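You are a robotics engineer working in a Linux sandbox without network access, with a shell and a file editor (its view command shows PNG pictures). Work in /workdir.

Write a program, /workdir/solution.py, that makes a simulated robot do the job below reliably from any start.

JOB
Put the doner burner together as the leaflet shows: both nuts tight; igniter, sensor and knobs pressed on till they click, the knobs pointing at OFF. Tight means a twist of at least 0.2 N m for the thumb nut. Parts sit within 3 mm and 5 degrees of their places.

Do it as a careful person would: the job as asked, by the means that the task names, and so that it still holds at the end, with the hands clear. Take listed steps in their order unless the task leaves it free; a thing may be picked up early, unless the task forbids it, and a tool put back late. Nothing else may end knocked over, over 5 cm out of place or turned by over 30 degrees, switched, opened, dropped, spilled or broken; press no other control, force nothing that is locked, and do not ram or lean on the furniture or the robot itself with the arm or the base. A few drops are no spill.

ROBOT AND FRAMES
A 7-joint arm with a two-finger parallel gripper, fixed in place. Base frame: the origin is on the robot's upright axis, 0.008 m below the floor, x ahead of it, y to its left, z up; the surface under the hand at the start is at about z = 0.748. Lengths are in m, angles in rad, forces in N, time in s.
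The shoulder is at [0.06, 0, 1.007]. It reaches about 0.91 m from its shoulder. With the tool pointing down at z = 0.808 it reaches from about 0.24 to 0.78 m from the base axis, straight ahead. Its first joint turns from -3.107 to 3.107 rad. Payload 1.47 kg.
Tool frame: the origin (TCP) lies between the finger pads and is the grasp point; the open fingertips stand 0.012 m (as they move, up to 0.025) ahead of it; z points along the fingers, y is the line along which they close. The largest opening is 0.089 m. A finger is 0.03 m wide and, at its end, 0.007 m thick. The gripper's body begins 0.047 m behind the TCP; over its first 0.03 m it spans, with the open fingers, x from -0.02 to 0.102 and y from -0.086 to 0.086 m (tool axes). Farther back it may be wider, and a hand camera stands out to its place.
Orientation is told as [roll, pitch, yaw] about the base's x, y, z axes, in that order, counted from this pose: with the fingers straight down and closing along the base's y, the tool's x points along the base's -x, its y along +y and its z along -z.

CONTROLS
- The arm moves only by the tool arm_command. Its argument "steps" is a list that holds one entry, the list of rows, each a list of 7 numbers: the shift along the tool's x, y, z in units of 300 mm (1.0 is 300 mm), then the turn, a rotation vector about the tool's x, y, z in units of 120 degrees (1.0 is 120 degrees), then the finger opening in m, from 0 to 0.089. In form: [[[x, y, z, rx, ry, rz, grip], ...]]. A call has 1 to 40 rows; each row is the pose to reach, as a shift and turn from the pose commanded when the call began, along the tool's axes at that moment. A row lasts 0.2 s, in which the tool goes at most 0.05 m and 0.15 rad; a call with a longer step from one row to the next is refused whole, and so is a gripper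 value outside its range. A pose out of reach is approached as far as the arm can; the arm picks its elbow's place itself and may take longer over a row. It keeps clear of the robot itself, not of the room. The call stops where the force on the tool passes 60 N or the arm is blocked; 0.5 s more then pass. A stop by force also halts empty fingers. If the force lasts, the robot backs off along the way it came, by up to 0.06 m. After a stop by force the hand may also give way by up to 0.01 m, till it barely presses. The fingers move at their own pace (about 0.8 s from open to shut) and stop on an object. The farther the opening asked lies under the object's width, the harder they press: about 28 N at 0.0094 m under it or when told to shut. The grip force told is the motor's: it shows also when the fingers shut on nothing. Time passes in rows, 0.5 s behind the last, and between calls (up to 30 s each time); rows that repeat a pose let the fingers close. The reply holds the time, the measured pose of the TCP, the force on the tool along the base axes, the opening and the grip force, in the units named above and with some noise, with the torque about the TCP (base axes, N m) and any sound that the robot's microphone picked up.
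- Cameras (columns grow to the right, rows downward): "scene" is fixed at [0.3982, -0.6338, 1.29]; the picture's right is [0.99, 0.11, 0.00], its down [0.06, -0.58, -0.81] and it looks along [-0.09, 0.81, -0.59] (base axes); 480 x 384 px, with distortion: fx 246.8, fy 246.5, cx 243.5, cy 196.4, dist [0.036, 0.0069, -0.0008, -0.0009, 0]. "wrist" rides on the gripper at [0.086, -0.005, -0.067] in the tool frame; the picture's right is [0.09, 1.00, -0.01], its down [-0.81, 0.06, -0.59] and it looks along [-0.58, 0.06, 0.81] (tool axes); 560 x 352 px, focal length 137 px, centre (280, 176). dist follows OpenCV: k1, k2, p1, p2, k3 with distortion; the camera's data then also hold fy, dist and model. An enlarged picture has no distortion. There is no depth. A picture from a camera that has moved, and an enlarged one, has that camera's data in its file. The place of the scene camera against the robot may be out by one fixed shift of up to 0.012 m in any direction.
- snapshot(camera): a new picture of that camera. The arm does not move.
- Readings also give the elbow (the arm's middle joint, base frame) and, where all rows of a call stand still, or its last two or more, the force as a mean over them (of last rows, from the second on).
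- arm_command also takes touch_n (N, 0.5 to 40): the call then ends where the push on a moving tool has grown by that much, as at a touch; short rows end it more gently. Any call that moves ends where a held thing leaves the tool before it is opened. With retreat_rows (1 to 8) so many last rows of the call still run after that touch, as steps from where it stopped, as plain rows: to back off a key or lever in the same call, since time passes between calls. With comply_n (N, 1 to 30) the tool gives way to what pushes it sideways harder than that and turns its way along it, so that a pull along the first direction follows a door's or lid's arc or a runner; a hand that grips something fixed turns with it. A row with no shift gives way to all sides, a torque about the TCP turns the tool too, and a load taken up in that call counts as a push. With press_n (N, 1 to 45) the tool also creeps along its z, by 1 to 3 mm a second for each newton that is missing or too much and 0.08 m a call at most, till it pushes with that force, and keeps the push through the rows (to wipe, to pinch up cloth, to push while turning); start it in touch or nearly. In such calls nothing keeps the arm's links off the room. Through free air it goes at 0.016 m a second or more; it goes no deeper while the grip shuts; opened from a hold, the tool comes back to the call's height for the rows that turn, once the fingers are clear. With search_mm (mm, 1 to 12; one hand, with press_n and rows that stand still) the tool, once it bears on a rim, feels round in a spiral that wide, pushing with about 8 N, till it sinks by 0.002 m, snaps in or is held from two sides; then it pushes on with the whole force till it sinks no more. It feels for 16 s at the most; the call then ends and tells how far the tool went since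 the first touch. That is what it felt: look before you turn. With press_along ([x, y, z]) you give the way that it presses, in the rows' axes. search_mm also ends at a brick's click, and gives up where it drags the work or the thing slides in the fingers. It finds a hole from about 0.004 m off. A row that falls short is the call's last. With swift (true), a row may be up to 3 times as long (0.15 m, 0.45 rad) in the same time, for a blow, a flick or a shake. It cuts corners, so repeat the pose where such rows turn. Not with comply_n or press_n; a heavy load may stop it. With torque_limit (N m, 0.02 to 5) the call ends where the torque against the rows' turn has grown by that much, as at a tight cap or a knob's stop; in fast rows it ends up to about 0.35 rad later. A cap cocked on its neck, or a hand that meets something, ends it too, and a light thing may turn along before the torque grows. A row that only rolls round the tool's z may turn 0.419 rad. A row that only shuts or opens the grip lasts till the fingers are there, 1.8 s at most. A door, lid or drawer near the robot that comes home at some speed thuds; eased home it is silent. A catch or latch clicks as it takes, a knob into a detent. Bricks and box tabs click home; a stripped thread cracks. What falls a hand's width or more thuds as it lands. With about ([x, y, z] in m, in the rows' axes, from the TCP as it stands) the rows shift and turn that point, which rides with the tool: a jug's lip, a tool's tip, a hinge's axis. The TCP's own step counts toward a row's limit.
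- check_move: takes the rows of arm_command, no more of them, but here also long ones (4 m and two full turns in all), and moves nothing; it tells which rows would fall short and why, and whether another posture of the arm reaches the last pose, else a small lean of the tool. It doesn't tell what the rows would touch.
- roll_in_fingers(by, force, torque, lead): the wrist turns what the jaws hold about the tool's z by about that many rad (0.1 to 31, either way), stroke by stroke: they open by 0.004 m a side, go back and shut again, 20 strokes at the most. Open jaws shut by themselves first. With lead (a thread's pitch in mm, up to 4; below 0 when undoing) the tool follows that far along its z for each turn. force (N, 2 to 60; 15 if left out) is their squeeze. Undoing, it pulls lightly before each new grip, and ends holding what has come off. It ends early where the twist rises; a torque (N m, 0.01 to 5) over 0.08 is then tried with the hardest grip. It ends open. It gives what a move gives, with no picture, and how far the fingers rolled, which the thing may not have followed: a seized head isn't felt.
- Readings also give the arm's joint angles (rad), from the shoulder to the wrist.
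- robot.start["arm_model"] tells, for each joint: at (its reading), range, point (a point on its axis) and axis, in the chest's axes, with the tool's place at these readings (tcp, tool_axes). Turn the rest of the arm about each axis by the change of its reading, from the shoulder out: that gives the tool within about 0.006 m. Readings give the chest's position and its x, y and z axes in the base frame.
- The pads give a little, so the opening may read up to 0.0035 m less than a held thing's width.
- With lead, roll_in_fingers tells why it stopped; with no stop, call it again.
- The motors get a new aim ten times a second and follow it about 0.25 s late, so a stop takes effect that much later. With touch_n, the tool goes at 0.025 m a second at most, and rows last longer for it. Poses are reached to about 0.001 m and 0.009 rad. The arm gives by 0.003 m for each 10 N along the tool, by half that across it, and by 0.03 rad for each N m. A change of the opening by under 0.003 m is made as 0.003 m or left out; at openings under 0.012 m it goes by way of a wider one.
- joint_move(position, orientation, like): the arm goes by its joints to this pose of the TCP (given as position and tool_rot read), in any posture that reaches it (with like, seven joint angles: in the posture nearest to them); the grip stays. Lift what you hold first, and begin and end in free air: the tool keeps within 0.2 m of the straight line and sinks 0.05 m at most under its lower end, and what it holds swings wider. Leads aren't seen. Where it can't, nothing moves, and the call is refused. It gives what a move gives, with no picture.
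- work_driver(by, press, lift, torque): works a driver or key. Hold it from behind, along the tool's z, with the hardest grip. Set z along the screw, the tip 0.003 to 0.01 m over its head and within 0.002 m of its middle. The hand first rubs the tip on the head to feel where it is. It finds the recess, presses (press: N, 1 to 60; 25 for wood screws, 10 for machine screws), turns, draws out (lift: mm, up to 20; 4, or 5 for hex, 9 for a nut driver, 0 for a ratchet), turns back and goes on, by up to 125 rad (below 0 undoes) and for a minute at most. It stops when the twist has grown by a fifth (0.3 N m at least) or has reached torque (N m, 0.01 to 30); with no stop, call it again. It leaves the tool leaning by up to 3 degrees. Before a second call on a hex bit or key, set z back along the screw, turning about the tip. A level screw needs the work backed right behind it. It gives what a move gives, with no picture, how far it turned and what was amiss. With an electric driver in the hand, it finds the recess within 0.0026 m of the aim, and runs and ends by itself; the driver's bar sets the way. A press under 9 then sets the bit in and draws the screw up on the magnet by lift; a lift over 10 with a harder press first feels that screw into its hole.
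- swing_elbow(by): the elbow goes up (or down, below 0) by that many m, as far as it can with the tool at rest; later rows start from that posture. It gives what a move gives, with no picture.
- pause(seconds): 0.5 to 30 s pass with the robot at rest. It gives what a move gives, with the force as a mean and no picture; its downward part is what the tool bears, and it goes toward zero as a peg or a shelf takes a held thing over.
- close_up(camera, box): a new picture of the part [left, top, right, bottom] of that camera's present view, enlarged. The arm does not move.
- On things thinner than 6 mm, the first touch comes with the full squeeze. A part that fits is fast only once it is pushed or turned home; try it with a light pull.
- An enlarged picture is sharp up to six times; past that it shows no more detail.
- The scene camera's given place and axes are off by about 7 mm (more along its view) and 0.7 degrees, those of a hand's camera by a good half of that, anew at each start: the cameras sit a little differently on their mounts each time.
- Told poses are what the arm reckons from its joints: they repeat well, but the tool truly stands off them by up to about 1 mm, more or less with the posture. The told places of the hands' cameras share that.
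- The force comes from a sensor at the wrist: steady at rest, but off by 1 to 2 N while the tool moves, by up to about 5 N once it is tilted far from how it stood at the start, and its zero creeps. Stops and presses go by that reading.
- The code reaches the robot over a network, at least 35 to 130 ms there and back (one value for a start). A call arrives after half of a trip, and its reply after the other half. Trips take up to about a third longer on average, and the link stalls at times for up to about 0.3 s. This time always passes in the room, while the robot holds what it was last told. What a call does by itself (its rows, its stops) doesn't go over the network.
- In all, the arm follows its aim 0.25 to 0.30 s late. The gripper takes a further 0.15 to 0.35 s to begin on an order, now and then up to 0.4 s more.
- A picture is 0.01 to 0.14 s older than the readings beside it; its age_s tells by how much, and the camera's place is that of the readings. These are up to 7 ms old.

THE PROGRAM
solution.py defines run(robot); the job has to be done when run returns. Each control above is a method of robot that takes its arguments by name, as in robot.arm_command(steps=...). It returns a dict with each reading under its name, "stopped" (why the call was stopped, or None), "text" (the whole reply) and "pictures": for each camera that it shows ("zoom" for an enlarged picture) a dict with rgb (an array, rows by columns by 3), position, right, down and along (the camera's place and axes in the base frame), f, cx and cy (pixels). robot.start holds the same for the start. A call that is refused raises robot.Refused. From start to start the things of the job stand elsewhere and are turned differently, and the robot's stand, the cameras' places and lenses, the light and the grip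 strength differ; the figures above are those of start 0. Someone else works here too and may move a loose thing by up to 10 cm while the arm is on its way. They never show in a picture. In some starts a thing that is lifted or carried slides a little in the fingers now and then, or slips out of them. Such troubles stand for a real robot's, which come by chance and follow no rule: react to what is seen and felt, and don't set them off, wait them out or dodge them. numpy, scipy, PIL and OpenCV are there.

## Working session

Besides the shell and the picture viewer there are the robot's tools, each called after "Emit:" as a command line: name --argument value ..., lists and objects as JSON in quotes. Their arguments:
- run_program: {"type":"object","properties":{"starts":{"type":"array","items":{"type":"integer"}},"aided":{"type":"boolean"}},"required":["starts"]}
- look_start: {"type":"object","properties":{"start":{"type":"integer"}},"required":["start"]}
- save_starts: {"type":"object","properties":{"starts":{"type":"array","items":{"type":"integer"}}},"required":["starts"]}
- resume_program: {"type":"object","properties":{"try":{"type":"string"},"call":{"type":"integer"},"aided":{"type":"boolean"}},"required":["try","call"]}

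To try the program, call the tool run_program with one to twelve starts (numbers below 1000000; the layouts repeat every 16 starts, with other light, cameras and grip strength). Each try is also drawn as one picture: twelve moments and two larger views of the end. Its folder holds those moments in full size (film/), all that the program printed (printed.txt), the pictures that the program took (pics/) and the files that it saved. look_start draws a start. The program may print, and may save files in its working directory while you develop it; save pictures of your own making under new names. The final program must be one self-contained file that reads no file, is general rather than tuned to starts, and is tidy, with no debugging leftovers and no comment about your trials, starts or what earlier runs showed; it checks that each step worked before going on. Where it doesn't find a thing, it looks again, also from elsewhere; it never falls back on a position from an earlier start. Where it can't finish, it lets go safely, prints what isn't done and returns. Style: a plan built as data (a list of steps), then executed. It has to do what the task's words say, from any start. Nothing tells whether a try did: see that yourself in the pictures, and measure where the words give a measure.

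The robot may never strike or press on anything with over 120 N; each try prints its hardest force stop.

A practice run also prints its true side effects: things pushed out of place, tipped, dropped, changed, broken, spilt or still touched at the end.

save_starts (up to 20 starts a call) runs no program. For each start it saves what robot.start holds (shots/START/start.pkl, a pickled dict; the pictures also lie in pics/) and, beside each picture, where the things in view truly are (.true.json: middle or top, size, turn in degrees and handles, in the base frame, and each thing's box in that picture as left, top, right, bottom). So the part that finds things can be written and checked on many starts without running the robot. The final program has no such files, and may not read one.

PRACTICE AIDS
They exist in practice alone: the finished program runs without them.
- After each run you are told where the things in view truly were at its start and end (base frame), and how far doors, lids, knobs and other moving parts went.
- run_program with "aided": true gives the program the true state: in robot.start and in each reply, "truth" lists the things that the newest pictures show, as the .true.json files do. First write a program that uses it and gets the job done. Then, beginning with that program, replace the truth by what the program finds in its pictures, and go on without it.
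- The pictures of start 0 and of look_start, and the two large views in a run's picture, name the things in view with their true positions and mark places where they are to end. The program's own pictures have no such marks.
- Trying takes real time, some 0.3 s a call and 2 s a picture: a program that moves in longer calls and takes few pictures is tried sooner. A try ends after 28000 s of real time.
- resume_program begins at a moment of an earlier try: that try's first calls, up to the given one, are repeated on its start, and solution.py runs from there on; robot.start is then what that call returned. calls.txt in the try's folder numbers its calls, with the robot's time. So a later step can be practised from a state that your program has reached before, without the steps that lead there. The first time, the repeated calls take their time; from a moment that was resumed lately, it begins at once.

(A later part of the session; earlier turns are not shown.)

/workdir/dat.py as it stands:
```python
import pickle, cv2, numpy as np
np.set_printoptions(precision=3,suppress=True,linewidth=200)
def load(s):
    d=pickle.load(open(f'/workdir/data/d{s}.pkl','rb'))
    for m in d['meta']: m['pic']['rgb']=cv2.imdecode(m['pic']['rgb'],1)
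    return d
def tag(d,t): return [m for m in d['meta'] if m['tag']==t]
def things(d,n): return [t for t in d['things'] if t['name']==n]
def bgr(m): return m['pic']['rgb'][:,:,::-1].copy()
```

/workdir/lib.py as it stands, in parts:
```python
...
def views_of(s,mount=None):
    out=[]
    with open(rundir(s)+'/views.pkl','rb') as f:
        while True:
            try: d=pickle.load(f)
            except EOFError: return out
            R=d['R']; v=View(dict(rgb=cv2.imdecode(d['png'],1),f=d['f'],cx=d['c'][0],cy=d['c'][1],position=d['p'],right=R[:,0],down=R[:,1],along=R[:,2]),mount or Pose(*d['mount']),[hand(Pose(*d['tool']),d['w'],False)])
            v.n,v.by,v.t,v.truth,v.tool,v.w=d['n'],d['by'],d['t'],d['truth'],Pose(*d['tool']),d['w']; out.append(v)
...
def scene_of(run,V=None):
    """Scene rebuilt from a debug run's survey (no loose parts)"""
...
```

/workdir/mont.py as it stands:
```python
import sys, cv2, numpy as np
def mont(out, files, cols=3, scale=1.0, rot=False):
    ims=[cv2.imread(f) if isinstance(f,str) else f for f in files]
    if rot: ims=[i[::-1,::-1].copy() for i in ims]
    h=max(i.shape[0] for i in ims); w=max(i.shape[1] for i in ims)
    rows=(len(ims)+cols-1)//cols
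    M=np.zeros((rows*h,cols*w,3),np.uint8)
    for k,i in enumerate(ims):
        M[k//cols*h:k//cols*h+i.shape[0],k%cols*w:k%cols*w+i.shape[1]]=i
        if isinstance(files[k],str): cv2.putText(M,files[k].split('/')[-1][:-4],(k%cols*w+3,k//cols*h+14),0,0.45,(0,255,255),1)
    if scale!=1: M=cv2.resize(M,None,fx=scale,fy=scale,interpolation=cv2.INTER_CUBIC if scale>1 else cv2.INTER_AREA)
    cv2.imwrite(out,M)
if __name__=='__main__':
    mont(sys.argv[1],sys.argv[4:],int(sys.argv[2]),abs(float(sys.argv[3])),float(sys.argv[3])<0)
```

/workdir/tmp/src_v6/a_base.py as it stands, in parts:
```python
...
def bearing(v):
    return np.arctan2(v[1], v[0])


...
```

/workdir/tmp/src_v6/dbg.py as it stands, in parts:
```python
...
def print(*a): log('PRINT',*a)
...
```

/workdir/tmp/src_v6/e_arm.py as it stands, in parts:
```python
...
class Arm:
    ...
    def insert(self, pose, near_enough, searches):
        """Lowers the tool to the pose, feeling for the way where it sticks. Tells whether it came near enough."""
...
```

Emit:
run_program --starts '[70,76]' --aided true

```text
start 70: the program ran to its end; ended at 20 s after 22 calls; force stops 0; side effects: none; picture: runs/033_start70/film.png
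truly, at the start (base frame, m): burner case middle [0.678, 0.138, 0.793], turned -80.0 degrees; burner tile middle [0.605, 0.526, 0.753], turned 151.0 degrees; burner tile middle [0.594, 0.443, 0.753], turned -33.0 degrees; burner tile middle [0.513, 0.38, 0.753], turned -2.0 degrees; burner tile middle [0.378, 0.187, 0.753], turned -12.0 degrees; burner guard middle [0.474, 0.124, 0.764], turned 87.0 degrees; spacer middle [0.493, -0.129, 0.766], turned -79.0 degrees; spacer middle [0.74, -0.291, 0.757], turned -171.0 degrees; thumb nut middle [0.482, -0.213, 0.761], turned -171.0 degrees; gas knob middle [0.548, -0.21, 0.769], turned 32.0 degrees; spark igniter middle [0.625, -0.23, 0.781], turned 138.0 degrees; thumb nut middle [0.322, -0.283, 0.753], turned 114.0 degrees; gas knob middle [0.581, -0.324, 0.769], turned -35.0 degrees; flame sensor middle [0.61, -0.303, 0.781], turned 61.0 degrees; guard rest middle [0.487, 0.114, 0.753], turned -80.0 degrees
truly, at the end (base frame, m): burner case middle [0.678, 0.138, 0.793], turned -80.0 degrees; burner tile middle [0.605, 0.526, 0.753], turned 151.0 degrees; burner tile middle [0.594, 0.443, 0.753], turned -33.0 degrees; burner tile middle [0.513, 0.38, 0.753], turned -2.0 degrees; burner tile middle [0.378, 0.187, 0.753], turned -12.0 degrees; burner guard middle [0.474, 0.122, 0.764], turned 87.0 degrees; spacer middle [0.493, -0.129, 0.766], turned -79.0 degrees; spacer middle [0.74, -0.291, 0.757], turned -171.0 degrees; thumb nut middle [0.482, -0.213, 0.761], turned -171.0 degrees; gas knob middle [0.548, -0.21, 0.769], turned 32.0 degrees; thumb nut middle [0.322, -0.283, 0.753], turned 114.0 degrees; gas knob middle [0.581, -0.324, 0.769], turned -35.0 degrees; guard rest middle [0.488, 0.113, 0.753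], turned -80.0 degrees; parts board middle [0.566, -0.227, 0.757], turned -73.0 degrees; burner leaflet middle [0.913, 0.234, 0.888], turned -82.0 degrees

start 76: the program ran to its end; ended at 25 s after 24 calls; force stops 0; side effects: none; picture: runs/033_start76/film.png
truly, at the start (base frame, m): burner case middle [0.698, -0.09, 0.784], turned -84.0 degrees; burner tile middle [0.637, 0.158, 0.744], turned 86.0 degrees; burner tile middle [0.709, 0.232, 0.744], turned -52.0 degrees; burner tile middle [0.634, 0.283, 0.744], turned 135.0 degrees; burner tile middle [0.336, 0.062, 0.744], turned 71.0 degrees; burner guard middle [0.516, -0.097, 0.756], turned 88.0 degrees; spacer middle [0.462, -0.196, 0.749], turned 55.0 degrees; spacer middle [0.454, -0.275, 0.749], turned 105.0 degrees; thumb nut middle [0.729, -0.359, 0.745], turned 96.0 degrees; gas knob middle [0.501, -0.425, 0.761], turned -119.0 degrees; spark igniter middle [0.609, -0.474, 0.773], turned -102.0 degrees; thumb nut middle [0.438, -0.353, 0.745], turned -79.0 degrees; gas knob middle [0.4, -0.479, 0.752], turned 93.0 degrees; flame sensor middle [0.574, -0.551, 0.773], turned 1.0 degrees; parts board middle [0.555, -0.45, 0.749], turned -94.0 degrees; guard rest middle [0.533, -0.085, 0.745], turned -89.0 degrees
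truly, at the end (base frame, m): burner case middle [0.698, -0.09, 0.784], turned -84.0 degrees; burner tile middle [0.637, 0.158, 0.744], turned 86.0 degrees; burner tile middle [0.709, 0.232, 0.744], turned -52.0 degrees; burner tile middle [0.634, 0.283, 0.744], turned 135.0 degrees; burner tile middle [0.336, 0.062, 0.744], turned 71.0 degrees; burner guard middle [0.516, -0.097, 0.756], turned 88.0 degrees; spacer middle [0.462, -0.196, 0.749], turned 55.0 degrees; spacer middle [0.454, -0.275, 0.749], turned 105.0 degrees; thumb nut middle [0.729, -0.359, 0.745], turned 96.0 degrees; gas knob middle [0.501, -0.425, 0.761], turned -119.0 degrees; thumb nut middle [0.438, -0.353, 0.745], turned -79.0 degrees; gas knob middle [0.4, -0.479, 0.752], turned 93.0 degrees; guard rest middle [0.533, -0.085, 0.745], turned -89.0 degrees; parts board middle [0.555, -0.45, 0.749], turned -94.0 degrees; burner leaflet middle [0.943, -0.122, 0.874], turned -92.0 degrees
```

```bash
cd /workdir && cut -c1-200 runs/033_start70/log.txt; grep RESULT runs/033_start76/log.txt; ls runs/033_start70/pics
```

```text
  t0.0 __init__<_run [0.3901 0.036  1.0749] y-0.00 l0.00 q3 -0.77 q7 -2.45 F [0. 0. 0.] T [0. 0. 0.] w88.9 0
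  t3.5 swing_to<unfold [0.5073 0.0486 1.1069] y-3.03 l0.00 q3 -0.03 q7 0.00 F [-0.1  0.1  0. ] T [-0.02 -0.01  0.  ] w88.9 0
  t4.7 go<_run [0.4504 0.1007 0.9998] y-3.14 l0.00 q3 0.06 q7 0.24 F [-0.1  0.1  0. ] T [-0.01  0.    0.  ] w88.9 0
RESULT {'centre': [0.474, 0.124, 0.764], 'yaw': 87.0, 'tilt': 0, 'size': [0.368, 0.058, 0.008]}
  t6.3 go<_run [0.4736 0.1239 0.834 ] y3.09 l0.00 q3 0.09 q7 0.36 F [-0.1  0.   0. ] T [0.   0.   0.01] w38.9 0
  t7.3 go<settle [0.474  0.1236 0.8   ] y3.09 l0.00 q3 0.09 q7 0.36 F [-0.1  0.1  0. ] T [-0.02  0.    0.  ] w38.9 0
  t9.0 lower<_run [0.4745 0.124  0.7904] y3.09 l0.00 q3 0.09 q7 0.37 F [-0.3 -0.2  0.9] T [0.   0.03 0.02] w38.9 0 stopped in row 6: TOUCH
  t10.0 lower<_run [0.4745 0.1241 0.7905] y3.09 l0.00 q3 0.09 q7 0.37 F [ 0.  -0.2  0.5] T [ 0.01 -0.01  0.01] w38.9 0 stopped in row 2: TOUCH
RESULT left 0.005777524979152182
  t11.4 grip<_run [0.4746 0.124  0.791 ] y3.09 l0.00 q3 0.09 q7 0.37 F [0.3 0.6 1.6] T [0.06 0.   0.  ] w22.7 0
RESULT grip 0.0227 0.03366363636363637
  t12.7 go<_run [0.4733 0.1241 0.8102] y3.09 l0.00 q3 0.09 q7 0.36 F [ 0.   0.1 -0.1] T [-0.01  0.    0.  ] w22.7 0
RESULT {'centre': [0.474, 0.122, 0.764], 'yaw': 87.0, 'tilt': 0, 'size': [0.368, 0.058, 0.008]}
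  t14.2 go<_run [0.4735 0.1234 0.9101] y3.09 l0.00 q3 0.10 q7 0.34 F [ 0.   0.  -0.2] T [0.   0.01 0.  ] w22.7 0
RESULT {'centre': [0.474, 0.122, 0.764], 'yaw': 87.0, 'tilt': 0, 'size': [0.368, 0.058, 0.008]}
  t15.6 go<_run [0.4244 0.2238 0.911 ] y-2.69 l0.00 q3 0.22 q7 0.08 F [0.  0.1 0.1] T [-0.02  0.    0.  ] w22.7 0
RESULT {'centre': [0.474, 0.122, 0.764], 'yaw': 87.0, 'tilt': 0, 'size': [0.368, 0.058, 0.008]}
  t17.1 go<_run [0.4749 0.1234 0.9102] y3.09 l0.00 q3 0.10 q7 0.34 F [-0.1  0.1  0. ] T [-0.02 -0.02  0.  ] w22.7 0
RESULT {'centre': [0.474, 0.122, 0.764], 'yaw': 87.0, 'tilt': 0, 'size': [0.368, 0.058, 0.008]}
  t18.5 go<_run [0.4241 0.2243 0.9107] y-2.69 l0.01 q3 0.22 q7 0.09 F [-0.3  0.2  0. ] T [ 0.   -0.03  0.  ] w22.7 0
RESULT {'centre': [0.474, 0.122, 0.764], 'yaw': 87.0, 'tilt': 0, 'size': [0.368, 0.058, 0.008]}
  t20.2 go<_run [0.4749 0.1233 0.9103] y3.09 l0.00 q3 0.10 q7 0.34 F [ 0.   0.1 -0.1] T [-0.01  0.01  0.  ] w22.7 0
RESULT {'centre': [0.474, 0.122, 0.764], 'yaw': 87.0, 'tilt': 0, 'size': [0.368, 0.058, 0.008]}
END
RESULT {'centre': [0.516, -0.097, 0.756], 'yaw': 88.0, 'tilt': 4, 'size': [0.366, 0.058, 0.008]}
RESULT left 0.004946604055030002
RESULT grip 0.0228 0.03348068181818182
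RESULT {'centre': [0.516, -0.097, 0.756], 'yaw': 88.0, 'tilt': 4, 'size': [0.366, 0.058, 0.008]}
RESULT {'centre': [0.516, -0.097, 0.756], 'yaw': 88.0, 'tilt': 4, 'size': [0.366, 0.058, 0.008]}
RESULT {'centre': [0.516, -0.097, 0.756], 'yaw': 88.0, 'tilt': 4, 'size': [0.366, 0.058, 0.008]}
RESULT {'centre': [0.516, -0.097, 0.756], 'yaw': 88.0, 'tilt': 4, 'size': [0.366, 0.058, 0.008]}
RESULT {'centre': [0.516, -0.097, 0.756], 'yaw': 88.0, 'tilt': 4, 'size': [0.366, 0.058, 0.008]}
RESULT {'centre': [0.516, -0.097, 0.756], 'yaw': 88.0, 'tilt': 4, 'size': [0.366, 0.058, 0.008]}
000_scene.json
000_scene.png
000_wrist.json
000_wrist.png
003_wrist.json
003_wrist.png
011_zoom.json
011_zoom.png
013_wrist.json
013_wrist.png
015_wrist.json
015_wrist.png
017_wrist.json
017_wrist.png
020_wrist.json
020_wrist.png
022_wrist.json
022_wrist.png
024_wrist.json
024_wrist.png
025_zoom.json
025_zoom.png
```

View /workdir/runs/033_start70/pics/011_zoom.png

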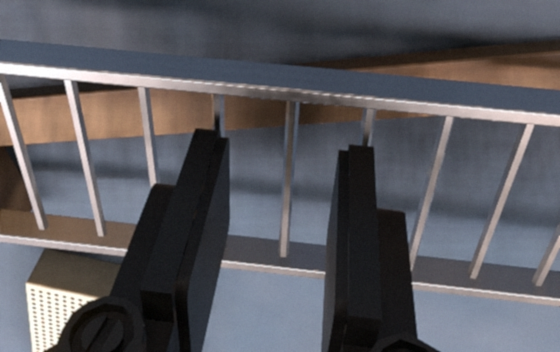

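```bash
cd /workdir && cut -c1-200 runs/033_start76/log.txt | sed -n 4,14p
```

```text
RESULT {'centre': [0.516, -0.097, 0.756], 'yaw': 88.0, 'tilt': 4, 'size': [0.366, 0.058, 0.008]}
  t8.3 go<_run [ 0.5165 -0.0965  0.8281] y3.11 l0.00 q3 0.31 q7 -0.11 F [ 0.1 -0.1 -0.2] T [ 0.    0.02 -0.01] w38.8 0
  t9.4 go<settle [ 0.5165 -0.096   0.7928] y3.11 l0.00 q3 0.29 q7 -0.07 F [0.2 0.  0.2] T [0.   0.02 0.01] w38.8 0
  t10.2 go<settle [ 0.5164 -0.0972  0.7932] y3.11 l0.00 q3 0.29 q7 -0.07 F [-0.2 -0.1  0.2] T [ 0.   -0.03  0.  ] w38.8 0
  t11.0 go<settle [ 0.5156 -0.0969  0.7915] y3.11 l0.00 q3 0.29 q7 -0.07 F [ 0.2 -0.1  0.1] T [0.01 0.02 0.  ] w38.8 0
  t12.8 lower<_run [ 0.5158 -0.0967  0.7817] y3.11 l0.00 q3 0.28 q7 -0.07 F [-0.1  0.   1.1] T [0.01 0.04 0.  ] w38.8 0 stopped in row 6: TOUCH
  t13.9 lower<_run [ 0.5157 -0.0967  0.7817] y3.11 l0.00 q3 0.28 q7 -0.07 F [-0.2  0.   1.1] T [0.01 0.04 0.  ] w38.8 0 stopped in row 2: TOUCH
RESULT left 0.004946604055030002
  t16.4 grip<_run [ 0.5162 -0.0965  0.7827] y3.11 l0.00 q3 0.28 q7 -0.07 F [0.4 0.2 2.2] T [ 0.02 -0.04 -0.01] w22.8 0
RESULT grip 0.0228 0.03348068181818182
  t17.7 go<_run [ 0.5153 -0.0962  0.8019] y3.11 l0.00 q3 0.29 q7 -0.09 F [0.2 0.2 0. ] T [-0.03  0.03  0.  ] w22.8 0
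```

```bash
cd /workdir
for r in 025_start64 026_start72 026_start77 026_start76; do echo == $r; grep -n -A400 "DROP guard" runs/$r/log.txt | grep -E "RECOG.*guard|PRINT" | head -7 | sed 's/  */ /g' | cut -c1-200; done; cat tmp/b17.py tmp/v.py; sed -n 1,200p lib.py | grep -n "^def "
```

```text
== 025_start64
509:PRINT DROP guard [0.6459 0.0874 0.8851] h138
511-PRINT guard: dropped
516- RECOG inspect v[137, 138] guard[0.646 0.0875 0.7941] yaw85 tilt1 -> None None None
520- RECOG inspect v[140, 141] guard[0.677 0.0677 0.8109] yaw81 tilt0 -> None None None
523- RECOG inspect v[142, 143] guard[0.6207 0.2778 0.7649] yaw17 tilt0 -> None None None
542- RECOG inspect v[159, 160] guard[0.6799 0.0834 0.8109] yaw82 tilt0 -> None None None
546- RECOG inspect v[161, 162] guard[0.7586 0.1311 0.7649] yaw10 tilt0 -> None None None
== 026_start72
529:PRINT DROP guard [0.6177 0.2417 0.8855] h137
531-PRINT guard: dropped
536- RECOG inspect v[157, 158] guard[0.6172 0.2419 0.753 ] yaw94 tilt2 -> guard[0.6151 0.2419 0.7664] yaw95 tilt6 0.20 TRUE d[-16.1 3.1 7.6] yaw-84 tilt56
540- RECOG inspect v[160, 161] guard[0.6839 0.1898 0.8116] yaw106 tilt0 -> guard[0.6887 0.1886 0.8124] yaw106 tilt2 0.35 TRUE d[-89.7 56.4 -38.4] yaw-84 tilt56
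559- RECOG inspect v[177, 178] guard[0.753 0.2253 0.8116] yaw107 tilt0 -> guard[0.7526 0.2248 0.798 ] yaw107 tilt5 0.35 TRUE d[-153.6 20.2 -24. ] yaw-84 tilt56
563- RECOG inspect v[179, 180] guard[0.3902 0.2274 0.7656] yaw16 tilt0 -> guard[0.3903 0.2274 0.7659] yaw16 tilt5 0.11 TRUE d[208.7 17.6 8.1] yaw-84 tilt56
582- RECOG inspect v[196, 197] guard[0.7532 0.2163 0.8116] yaw107 tilt0 -> guard[0.7521 0.2153 0.7953] yaw107 tilt1 0.42 TRUE d[-153.1 29.7 -21.3] yaw-84 tilt56
== 026_start77
480:PRINT DROP guard [0.6601 0.2182 0.8741] h136
482-PRINT guard: dropped
487- RECOG inspect v[139, 140] guard[0.6601 0.2181 0.7874] yaw89 tilt0 -> guard[0.6565 0.2176 0.7868] yaw89 tilt2 0.31 TRUE d[-41.5 -0.6 22.2] yaw-90 tilt129
491- RECOG inspect v[142, 143] guard[0.611 0.1926 0.8016] yaw90 tilt0 -> guard[0.61 0.1902 0.7875] yaw90 tilt5 0.40 TRUE d[ 5. 26.8 21.5] yaw-90 tilt129
512- RECOG inspect v[159, 160] guard[0.6075 0.2164 0.8016] yaw90 tilt0 -> guard[0.6082 0.2165 0.7886] yaw90 tilt6 0.39 TRUE d[ 6.8 0.5 20.4] yaw-90 tilt129
516- RECOG inspect v[161, 162] guard[0.7682 0.1795 0.7556] yaw176 tilt0 -> guard[0.7679 0.1777 0.7812] yaw175 tilt9 0.17 TRUE d[-152.9 39.3 27.8] yaw-90 tilt129
535- RECOG inspect v[178, 179] guard[0.7625 0.1652 0.7556] yaw169 tilt0 -> guard[0.7626 0.1658 0.7812] yaw170 tilt8 0.20 TRUE d[-147.6 51.2 27.8] yaw-90 tilt129
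== 026_start76
487:PRINT DROP guard [ 0.5774 -0.0904 0.8747] h137
489-PRINT guard: dropped
494- RECOG inspect v[138, 139] guard[ 0.5782 -0.0905 0.7437] yaw90 tilt3 -> guard[ 0.5787 -0.0917 0.7455] yaw92 tilt6 0.45 TRUE d[ 1.3 -0.3 4.5] yaw94 tilt15
498- RECOG inspect v[141, 142] guard[ 0.5808 -0.0929 0.7551] yaw94 tilt0 -> guard[ 0.5791 -0.0925 0.7496] yaw94 tilt15 0.82 TRUE d[0.9 0.5 0.4] yaw94 tilt15
499-PRINT guard: the fingers find no way to the guard
504- RECOG inspect v[143, 144] guard[ 0.5791 -0.0925 0.7496] yaw94 tilt15 -> guard[ 0.579 -0.0925 0.7494] yaw94 tilt15 0.93 TRUE d[1. 0.5 0.6] yaw94 tilt15
505-PRINT guard: the fingers find no way to the guard
"""replay RECOG lines with the current recognise; scene from truth"""
import os; os.environ['OMP_NUM_THREADS']='1'; os.environ['OPENBLAS_NUM_THREADS']='1'
import sys,re; sys.path.insert(0,'/workdir')
from lib import *
from multiprocessing import Pool
cv2.setNumThreads(1)
np.set_printoptions(precision=1,suppress=True,linewidth=200)
only=os.environ.get('K'); hard=os.environ.get('HARD')
def setup(scene,vs,kind,p):
    t=true_near(vs,kind,p); T={(u['name'],*np.round(u['centre'],2)):u for u in truths(vs)}.values()
    if t and norm(t['centre']-p)>0.09: t=None
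    scene.loose=[body_at(scene,NAMES[u['name']],u) for u in T if NAMES[u['name']] in HOLDS and (not t or norm(np.subtract(u['centre'],t['centre']))>0.005)]
    c=true_near(vs,'case',p)
    if c: scene.case=scene.case.at(scene.case.pose.shifted((c['centre']-scene.case.middle)*[1,1,0]))
    return t
def one(run):
    V=views_of(run); scene=scene_of(run,V); out=[]; S=[]
    for l in open(f'runs/{run}/log.txt'):
        m=re.search(r'RECOG \w+ v\[(\d+), (\d+)\] (\w+)\[(.*?)\] yaw(\S+) tilt\S+ -> (\S+)',l)
        if not m or only and m[3] not in only: continue
        vs=[V[int(m[1])],V[int(m[2])]]; kind=m[3]; p=np.array(m[4].split(),float)
        t=setup(scene,vs,kind,p); g=body_at(scene,kind,dict(centre=p,yaw=float(m[5])))
        easy=t and t['tilt']<3 and norm(t['centre']-p)<0.006
        if hard and easy: continue
        t0=time.time(); sc,r=scene.recognise(vs,g); dt=time.time()-t0
        if not t or sc<0.3: out.append(f"{run} {m[1]} {kind} true {t and (t['centre']-p)*1000} tilt {t and t['tilt']} found {sc or 0:.2f} {dt:.0f}s"); continue
        e=(t['centre']-r.middle)*1000; tl=np.degrees(angle_between(r.axis,UP))
        if easy: S.append((kind,sc*100,dt))
        if norm(e)>3 or min(abs(tl-x) for x in [t['tilt']]+[180-t['tilt']]*(kind in('tile','spacer')))>2.5+2*(not easy) or sc<0.64: out.append(f"{run} {m[1]} {kind} {sc:.2f} e{e} tilt {tl:.0f}/{t['tilt']} off {norm(t['centre']-p)*1000:.0f} {dt:.0f}s")
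    return out,S
if __name__=='__main__':
  R={}
  with Pool(2) as p:
    for out,S in p.imap(one,[a.split('/')[-1] for a in sys.argv[1:]]):
        if out: print('\n'.join(out),flush=True)
        for k,*x in S: R.setdefault(k,[]).append(x)
  for k,v in R.items(): print(k,len(v),np.min(v,0),np.median(v,0),np.max(v,0))
import sys; sys.path.insert(0,'/workdir')
from lib import *
# v.py out cols run:n,n,n run:n
ims=[]
for a in sys.argv[3:]:
    r,ns=a.split(':'); V=views_of(r)
    for n in ns.split(','):
        im=img(V[int(n)]).copy(); cv2.putText(im,f'{r[4:]} {n} {V[int(n)].by}',(4,14),0,0.45,(0,255,255)); ims.append(im)
c=int(sys.argv[2])
while len(ims)%c: ims.append(ims[0]*0)
cv2.imwrite(sys.argv[1],np.vstack([np.hstack(ims[i:i+c]) for i in range(0,len(ims),c)]))
6:def draw(view,bodies,others=(),k=2,crop=None,found=False):
16:def sq(im,n): return cv2.resize(im,(n,n),interpolation=cv2.INTER_AREA if im.shape[0]>n else cv2.INTER_CUBIC)
18:def _all(shape,eye): return np.vstack([shape.fixed,shape.marks]+[e for s in shape.solids for e in s.contour(eye,shape.step)])[:,:3]
19:def dims_step(make,D,free,groups,window,spread):
44:def showD(D): print({k:round(float(v),2) for k,v in D.items()})
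46:def calib(s):
48:def true_body(kind,shape,t,sc):
51:def rundir(s): return sorted(glob.glob(f'/workdir/runs/*_start{s}'))[-1] if isinstance(s,int) else '/workdir/runs/'+s
52:def views_of(s,mount=None):
61:def truths(V): return list({(t['name'],*t['centre']):t for v in V for t in v.truth or []}.values())
62:def mosaic(V,z,cell=0.002,bodies=()):
70:def img(v): return v.rgb[:,:,::-1].astype('u1')
72:def scene_of(run,V=None):
89:def logged(run,fn):
96:def true_near(V,kind,p):
99:def body_at(scene,kind,t):
```

```bash
cd /workdir && python3 tmp/v.py tmp/o.png 3 025_start64:137,138,139 026_start72:157,158,159 026_start77:139,140,141 026_start76:141,142,140; sed -n 72,105p lib.py; for r in 025_start6[5-9] 026_start7[01345]; do for d in runs/$r; do echo == $d; grep -A400 "DROP guard" $d/log.txt | grep -E "RECOG.*guard" | head -2 | sed 's/  */ /g' | cut -c1-200; done; done
```

```text
def scene_of(run,V=None):
    """Scene rebuilt from a debug run's survey (no loose parts)"""
    import os
    V=V or views_of(run); mount=V[-1].told.inverse()*V[-1].pose
    S=[v for v in V if v.by=='sweep'][:15]; C=[v for v in V if v.by in('get_bearings','calibrate_on')][:7]
    for v in S+C: v.pose=v.told*mount
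    fn=f'/workdir/tmp/scene_{rundir(run).split("/")[-1]}.pkl'
    if os.path.exists(fn): tone,p,R,sc,rest=pickle.load(open(fn,'rb'))
    else:
        sheet=Sheet(S,0.742,0.004); ahead=sheet.seen&(norm(sheet.points[...,:2]-[0.55,0])<0.35); tone=np.median(sheet.tones[ahead],0)*[0,1,1]
        _,case=find_large('case',S,0.742,tone,[0.97,1.03],lambda p:norm((p-SHOULDER)[...,:2])<0.85)
        case=fit(C,case,[.05,.05,.05,0,0,.2,.1],(14,12,10,8,6,5,4,3,2,2,1.5,1,1)); p,R,sc,rest=case.pose.p,case.pose.R,case.scale,None
    old=Scene.large
    if rest is not None: Scene.large=lambda s,k,*a:rest[k] and Body(k,SHAPES[k],Pose(*rest[k][:2]),rest[k][2])
    scene=Scene(S,tone,Body('case',SHAPES['case'],Pose(p,R),sc)); Scene.large=old
    pickle.dump((tone,p,R,sc,{k:b and (b.pose.p,b.pose.R,b.scale) for k,b in (('board',scene.board),('rest',scene.rest))}),open(fn,'wb'))
    return scene
def logged(run,fn):
    """(view numbers, kind, middle) of the match lines of a function"""
    import re; out={}
    for l in open(rundir(run)+'/log.txt'):
        m=re.match(r'\s+match %s v\[(.*?)\] \S+ (\w+)\[(.*?)\]'%fn,l)
        if m: out[m[1]]=([int(x) for x in m[1].split(',')],m[2],np.array(m[3].split(),float))
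    return list(out.values())
def true_near(V,kind,p):
    T=[t for v in V for t in v.truth or [] if NAMES.get(t['name'])==kind]
    return min(T,key=lambda t:norm(t['centre']-p)) if T else None
def body_at(scene,kind,t):
    b=scene.part(kind,Pose(R=turn_z(np.radians(t['yaw'])))); return b.at(b.pose.shifted(t['centre']-b.middle))
== runs/025_start65
 RECOG inspect v[133, 134] guard[0.6054 0.3105 0.7847] yaw94 tilt1 -> None None None
 RECOG inspect v[136, 137] guard[0.5345 0.2959 0.7541] yaw89 tilt0 -> guard[0.5333 0.2975 0.7495] yaw90 tilt2 0.68 TRUE d[-0.3 0.5 -0.5] yaw-90 tilt3
== runs/025_start66
 RECOG inspect v[131, 132] guard[ 0.6307 -0.0294 0.7903] yaw65 tilt2 -> None None None
 RECOG inspect v[134, 135] guard[0.4923 0.0268 0.7558] yaw65 tilt0 -> guard[0.487 0.0346 0.7425] yaw65 tilt0 0.83 
== runs/025_start67
 RECOG inspect v[170, 171] guard[ 0.478 -0.0367 0.7563] yaw104 tilt5 -> None None None
 RECOG inspect v[173, 174] guard[ 0.4599 -0.0354 0.766 ] yaw94 tilt0 -> guard[ 0.4604 -0.0347 0.7671] yaw94 tilt3 0.67 TRUE d[-0.4 -0.3 -0.1] yaw94 tilt3
== runs/025_start68
 RECOG inspect v[139, 140] guard[0.6512 0.1466 0.791 ] yaw96 tilt1 -> None None None
 RECOG inspect v[142, 143] guard[0.4425 0.1424 0.7595] yaw107 tilt0 -> guard[0.4427 0.1432 0.7605] yaw107 tilt0 0.80 TRUE d[ 0.3 -0.2 0.5] yaw107 tilt0
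== runs/025_start69
 RECOG inspect v[133, 134] guard[ 0.5144 -0.2799 0.7459] yaw60 tilt0 -> None None None
 RECOG inspect v[136, 137] guard[ 0.4961 -0.276 0.7593] yaw86 tilt0 -> guard[ 0.4937 -0.2798 0.7461] yaw86 tilt0 0.89 TRUE d[ 0.3 -0.2 -0.1] yaw86 tilt0
== runs/026_start70
 RECOG inspect v[158, 159] guard[0.5764 0.1379 0.7495] yaw93 tilt0 -> guard[0.574 0.1406 0.7495] yaw93 tilt0 0.41 TRUE d[-12. -1.6 0.5] yaw100 tilt0
 RECOG inspect v[161, 162] guard[0.5777 0.1161 0.809 ] yaw99 tilt0 -> guard[0.5777 0.1154 0.7957] yaw100 tilt2 0.36 TRUE d[-15.7 23.6 -45.7] yaw100 tilt0
== runs/026_start71
 RECOG inspect v[135, 136] guard[0.5069 0.1812 0.7506] yaw89 tilt0 -> guard[0.5074 0.1825 0.766 ] yaw88 tilt0 1.17 TRUE d[-0.4 0.5 1. ] yaw-93 tilt0
 RECOG check v[140, 141] guard[0.6884 0.2191 0.8138] yaw96 tilt0 -> guard[0.6883 0.219 0.8141] yaw96 tilt0 0.90 TRUE d[0.7 1. 0.9] yaw-84 tilt0
== runs/026_start73
 RECOG inspect v[136, 137] guard[0.5345 0.0206 0.7519] yaw113 tilt0 -> guard[0.5347 0.0206 0.7663] yaw113 tilt0 1.02 TRUE d[0.3 0.4 0.7] yaw113 tilt0
 RECOG inspect v[139, 140] guard[0.5339 0.0211 0.752 ] yaw113 tilt0 -> guard[0.534 0.0197 0.7662] yaw113 tilt0 1.08 TRUE d[1. 0.3 0.8] yaw113 tilt0
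== runs/026_start74
 RECOG inspect v[141, 142] guard[0.5493 0.0779 0.7342] yaw83 tilt0 -> guard[0.5526 0.0773 0.7498] yaw83 tilt0 1.16 TRUE d[ 0.4 -0.3 0.2] yaw83 tilt0
 RECOG check v[146, 147] guard[0.7586 0.041 0.8035] yaw-85 tilt0 -> guard[0.7578 0.0408 0.8036] yaw-85 tilt0 0.94 TRUE d[1.2 0.2 0.4] yaw-85 tilt0
== runs/026_start75
 RECOG inspect v[129, 130] guard[0.467 0.0951 0.7363] yaw95 tilt0 -> guard[0.4654 0.0919 0.7613] yaw92 tilt4 0.34 TRUE d[ -6.4 -1.9 -11.3] yaw90 tilt0
 RECOG inspect v[132, 133] guard[0.4583 0.0907 0.7491] yaw90 tilt0 -> guard[0.4587 0.0904 0.7506] yaw90 tilt0 1.18 TRUE d[ 0.3 -0.4 -0.6] yaw90 tilt0
```

View /workdir/tmp/o.png

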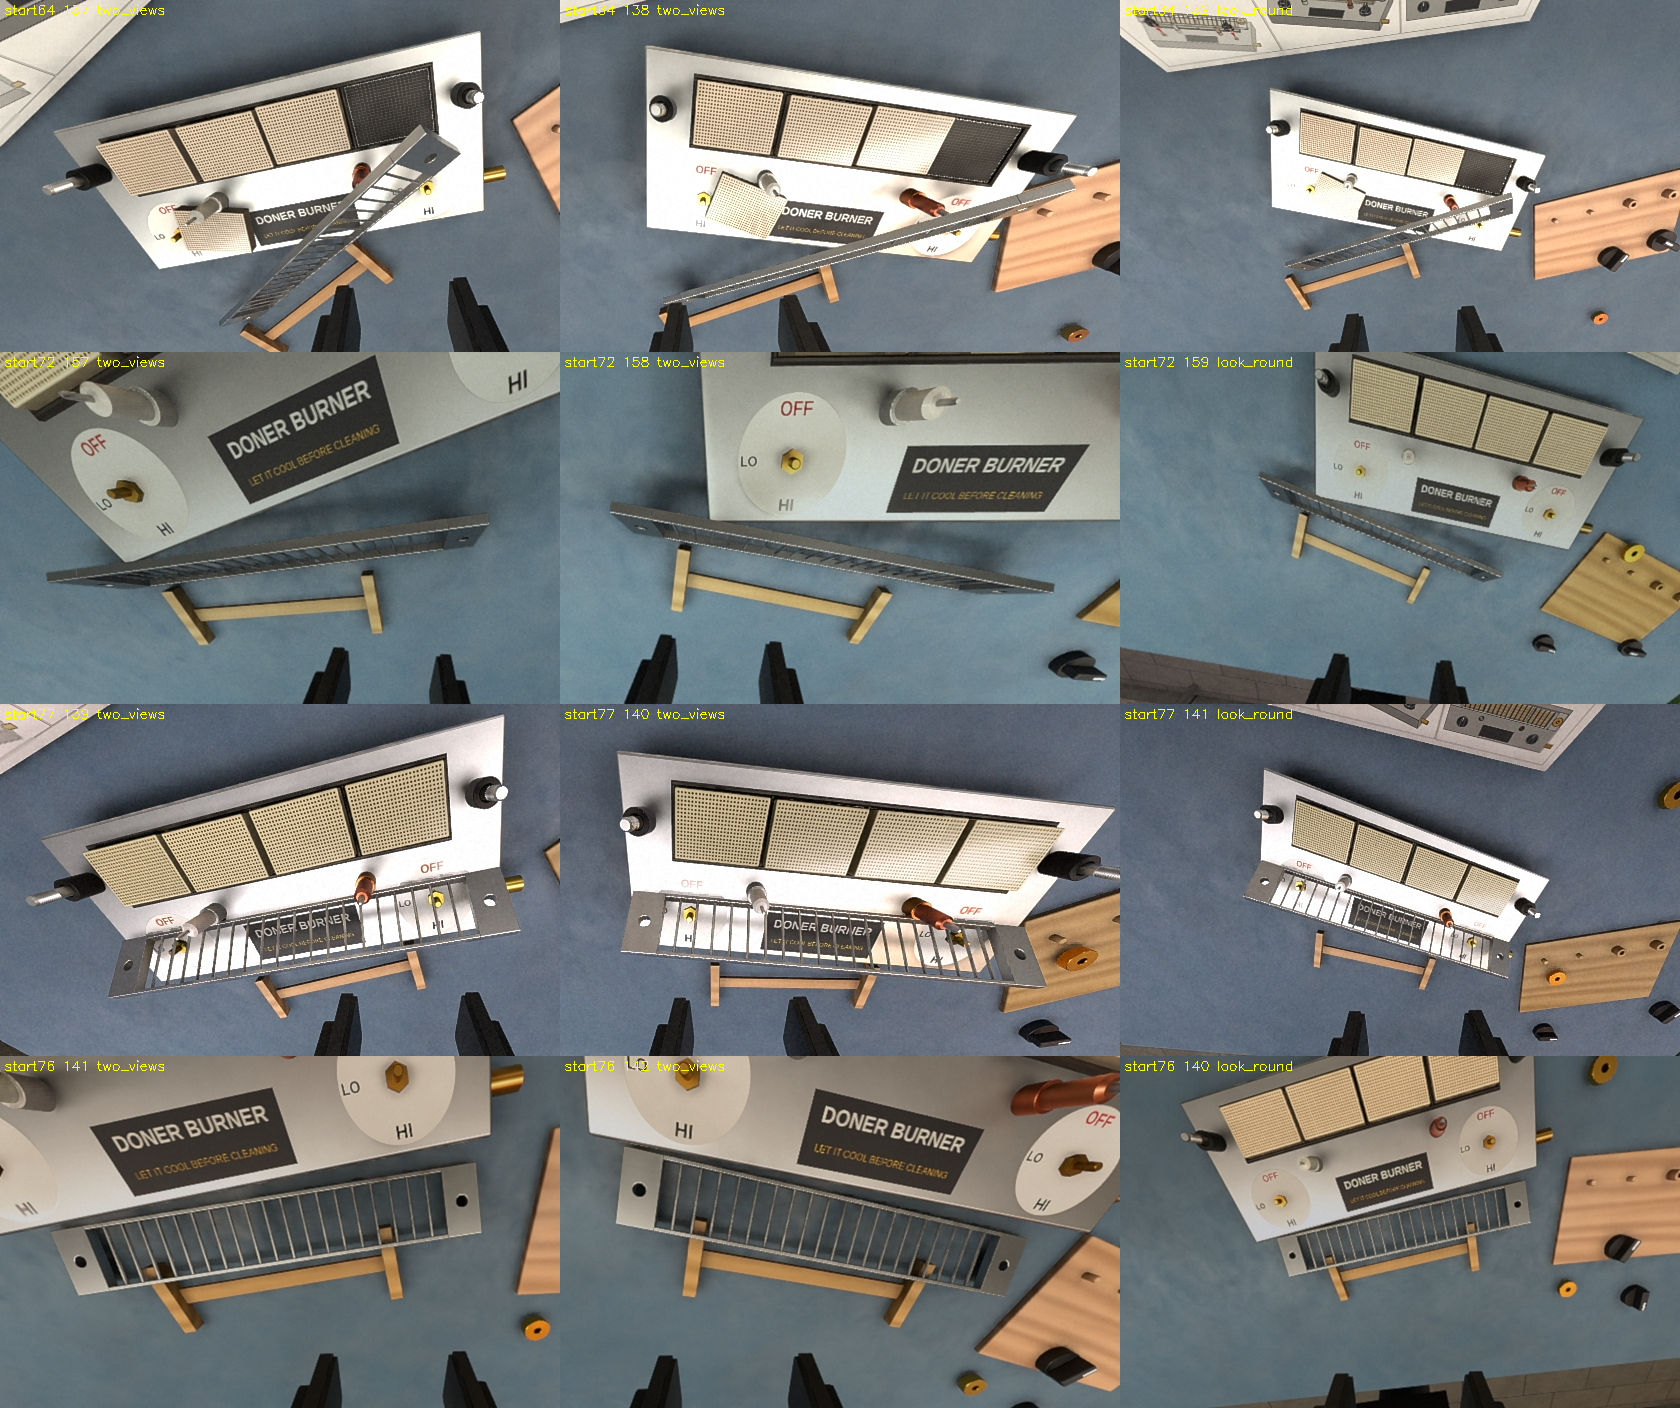

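```bash
cd /workdir && ./ctx 026_start73 "met something on their way to the nut" 9 0 1 200; echo; ./ctx 026_start74 "no way to the sensor" 2 0 1 200; echo; grep -A300 "DROP nut 1" runs/026_start70/log.txt | grep -E "RECOG|PRINT|STEP|PICK|CHECKED" | head -24 | sed 's/  */ /g' | cut -c1-190; cat > tmp/t.py <<'E'
import sys; sys.path.insert(0,'/workdir')
from lib import *
for run in ('026_start73',):
    V=views_of(run); sc=scene_of(run,V); print(sc.rest.middle,np.degrees(bearing(sc.rest.pose.R[:,0])),sc.rest.scale,sc.table_z)
    last=None
    for v in V:
        for t in v.truth or []:
            if t['name']=='guard rest' and (t['centre'],t['yaw'])!=last: last=(t['centre'],t['yaw']); print(v.n,last,t['size'])
E
python3 tmp/t.py
```

```text
 t825.2 go<fly_over [ 0.5561 -0.0615 0.8476] y2.21 l0.00 q3 0.04 q7 0.82 F [-0.1 -0.3 -0.6] T [ 0.05 0. -0.01] w16.8 0
 t828.3 go<fly_over [ 0.5522 -0.0639 0.8477] y-2.47 l0.00 q3 0.22 q7 -0.75 F [-0.4 -0.1 -0.1] T [ 0.01 -0.05 -0.01] w16.8 0
 RECOG inspect v[156, 157] nut[ 0.5553 -0.0646 0.7545] yaw0 tilt0 -> nut[ 0.5553 -0.0651 0.7548] yaw-0 tilt179 0.90 TRUE d[0.7 0.1 1.2] yaw-58 tilt180
 PICK nut[ 0.5553 -0.0651 0.7548] yaw-0 tilt179 lean54 roll0.7 play14
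 t839.1 go<fly_over [ 0.5456 -0.059 0.8504] y2.61 l0.94 q3 -0.04 q7 2.62 F [-0.4 0.1 0. ] T [-0.02 -0.03 -0.02] w40.7 0
 match pick v[158] 0.90 nut[ 0.5553 -0.0647 0.7548] yaw-0 tilt179 TRUE d[ 0.7 -0.3 1.2] yaw-58 tilt180
 t840.4 go<settle [ 0.5448 -0.0591 0.8011] y2.61 l0.94 q3 -0.01 q7 2.79 F [-0.2 -0.4 0.1] T [ 0.03 -0.01 0.03] w40.7 0
 t842.4 lower<pick [ 0.5448 -0.0587 0.779 ] y2.61 l0.94 q3 0.00 q7 2.85 F [-0.7 0. 1.8] T [ 0.04 -0.01 0.02] w40.7 0 stopped in row 6: TOUCH
 t843.4 lower<pick [ 0.5455 -0.0587 0.7788] y2.61 l0.94 q3 0.00 q7 2.85 F [ 0. -0.5 0.6] T [0.05 0.01 0.05] w40.7 0 stopped in row 1: TOUCH
PRINT nut 1: the fingers met something on their way to the nut

 t575.8 go<fly_over [ 0.7587 -0.1624 0.8398] y-2.57 l0.06 q3 0.39 q7 -0.66 F [0.4 0.3 1.6] T [-0.03 0.06 -0.01] w2.4 0
 RECOG inspect v[106, 107] sensor[ 0.7665 -0.1657 0.7365] yaw72 tilt90 -> sensor[ 0.7661 -0.1655 0.737 ] yaw76 tilt90 0.83 TRUE d[0.9 0.5 1. ] yaw-104 tilt90
PRINT sensor: the fingers find no way to the sensor

PRINT DROP nut 1 [ 0.3222 -0.2825 0.8907] h146
PRINT nut 1: dropped
STEP nut 1 cpu288
 RECOG inspect v[193, 194] nut[ 0.3215 -0.2824 0.7527] yaw-0 tilt1 -> nut[ 0.3215 -0.2824 0.7527] yaw-0 tilt1 0.00 TRUE d[160.5 69.4 8.3] yaw-171 tilt0
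 RECOG inspect v[196, 197] nut[ 0.2237 -0.1365 0.7592] yaw-52 tilt90 -> nut[ 0.2277 -0.1543 0.7627] yaw-85 tilt65 0.22 TRUE d[254.3 -58.7 -1.7] yaw-171 tilt0
 RECOG inspect v[198, 199] nut[ 0.5277 -0.1944 0.7676] yaw-138 tilt90 -> nut[ 0.5277 -0.1944 0.7676] yaw-138 tilt90 0.00 TRUE d[-45.7 -18.6 -6.6] yaw-171 tilt0
 RECOG inspect v[200, 201] nut[ 0.4646 -0.1575 0.7676] yaw-78 tilt90 -> nut[ 0.4798 -0.1836 0.7697] yaw-74 tilt87 0.21 TRUE d[ 2.2 -29.4 -8.7] yaw-171 tilt0
 RECOG inspect v[202, 203] nut[ 0.4974 -0.2289 0.7676] yaw49 tilt90 -> nut[ 0.4974 -0.2289 0.7676] yaw49 tilt90 0.00 TRUE d[-15.4 15.9 -6.6] yaw-171 tilt0
 RECOG inspect v[204, 205] nut[ 0.5358 -0.2218 0.7676] yaw129 tilt90 -> nut[ 0.5358 -0.2218 0.7676] yaw129 tilt90 0.00 TRUE d[-53.8 8.8 -6.6] yaw-171 tilt0
 RECOG inspect v[206, 207] nut[ 0.4827 -0.2142 0.7609] yaw-0 tilt0 -> nut[ 0.4822 -0.2132 0.7615] yaw0 tilt1 0.99 TRUE d[-0.2 0.2 -0.5] yaw-171 tilt0
 PICK nut[ 0.4822 -0.2132 0.7615] yaw0 tilt1 lean0 roll0.1 play14
 RECOG check v[211, 212] nut[0.6834 0.3263 0.8376] yaw39 tilt0 -> nut[0.6834 0.3254 0.8376] yaw39 tilt0 0.94 TRUE d[-0.4 -0.4 -0.6] yaw-128 tilt0
 CHECKED nut 1 37.5
STEP nut 2 cpu334
 RECOG inspect v[229, 230] nut[0.7654 0.0395 0.8187] yaw99 tilt90 -> nut[0.759 0.0929 0.8073] yaw-63 tilt83 0.30 TRUE d[-76. 232.1 29.7] yaw-128 tilt0
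 RECOG inspect v[231, 232] nut[0.764 0.0567 0.7592] yaw-79 tilt90 -> nut[0.7668 0.0164 0.8304] yaw-171 tilt79 0.47 TRUE d[-83.8 308.6 6.6] yaw-128 tilt0
 RECOG inspect v[233, 234] nut[0.6032 0.1036 0.7592] yaw101 tilt90 -> nut[0.6452 0.1107 0.7985] yaw99 tilt94 0.53 TRUE d[ 37.8 214.3 38.5] yaw-128 tilt0
 RECOG inspect v[235, 236] nut[0.7196 0.2923 0.8051] yaw99 tilt90 -> nut[0.7135 0.29 0.8039] yaw101 tilt98 0.43 TRUE d[-30.5 35. 33.1] yaw-128 tilt0
 RECOG inspect v[237, 238] nut[0.5999 0.1262 0.7664] yaw103 tilt90 -> nut[0.6425 0.1272 0.7989] yaw-81 tilt89 0.33 TRUE d[ 40.5 197.8 38.1] yaw-128 tilt0
 RECOG inspect v[239, 240] nut[0.7276 0.2651 0.8187] yaw-81 tilt90 -> nut[0.709 0.2358 0.8118] yaw-172 tilt85 0.38 TRUE d[-26. 89.2 25.2] yaw-128 tilt0
 RECOG inspect v[256, 257] nut[0.7361 0.2105 0.8187] yaw100 tilt90 -> nut[0.7237 0.1649 0.8212] yaw-171 tilt87 0.40 TRUE d[-40.7 160.1 15.8] yaw-128 tilt0
 RECOG inspect v[258, 259] nut[0.7356 0.2252 0.7592] yaw-84 tilt90 -> nut[0.7212 0.2566 0.8124] yaw-90 tilt64 0.31 TRUE d[-38.2 68.4 24.6] yaw-128 tilt0
 RECOG inspect v[260, 261] nut[0.7206 0.3035 0.8187] yaw99 tilt90 -> nut[0.7265 0.2861 0.8279] yaw106 tilt108 0.35 TRUE d[-43.5 38.9 9.1] yaw-128 tilt0
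 RECOG inspect v[262, 263] nut[ 0.5801 -0.329 0.7676] yaw-125 tilt90 -> nut[ 0.5837 -0.3227 0.7758] yaw-127 tilt71 0.39 TRUE d[ 99.3 647.7 61.2] yaw-128 tilt0
[0.566 0.028 0.755] 107.48442422907422 1.0139569424409134 0.7474634137657228
1 ([0.554, 0.027, 0.756], -80.0) [0.239, 0.078, 0.014]
136 ([0.555, 0.027, 0.756], -80.0) [0.239, 0.078, 0.014]
139 ([0.555, 0.026, 0.756], -80.0) [0.239, 0.078, 0.014]
142 ([0.555, 0.026, 0.756], -79.0) [0.239, 0.078, 0.014]
153 ([0.562, 0.008, 0.756], -76.0) [0.239, 0.078, 0.014]
170 ([0.563, 0.009, 0.756], -76.0) [0.239, 0.078, 0.014]
173 ([0.565, 0.008, 0.756], -77.0) [0.239, 0.078, 0.014]
176 ([0.568, 0.008, 0.756], -78.0) [0.239, 0.078, 0.014]
179 ([0.569, 0.008, 0.756], -79.0) [0.239, 0.078, 0.014]
182 ([0.569, 0.009, 0.756], -79.0) [0.239, 0.078, 0.014]
190 ([0.569, 0.011, 0.756], -80.0) [0.239, 0.078, 0.014]
```

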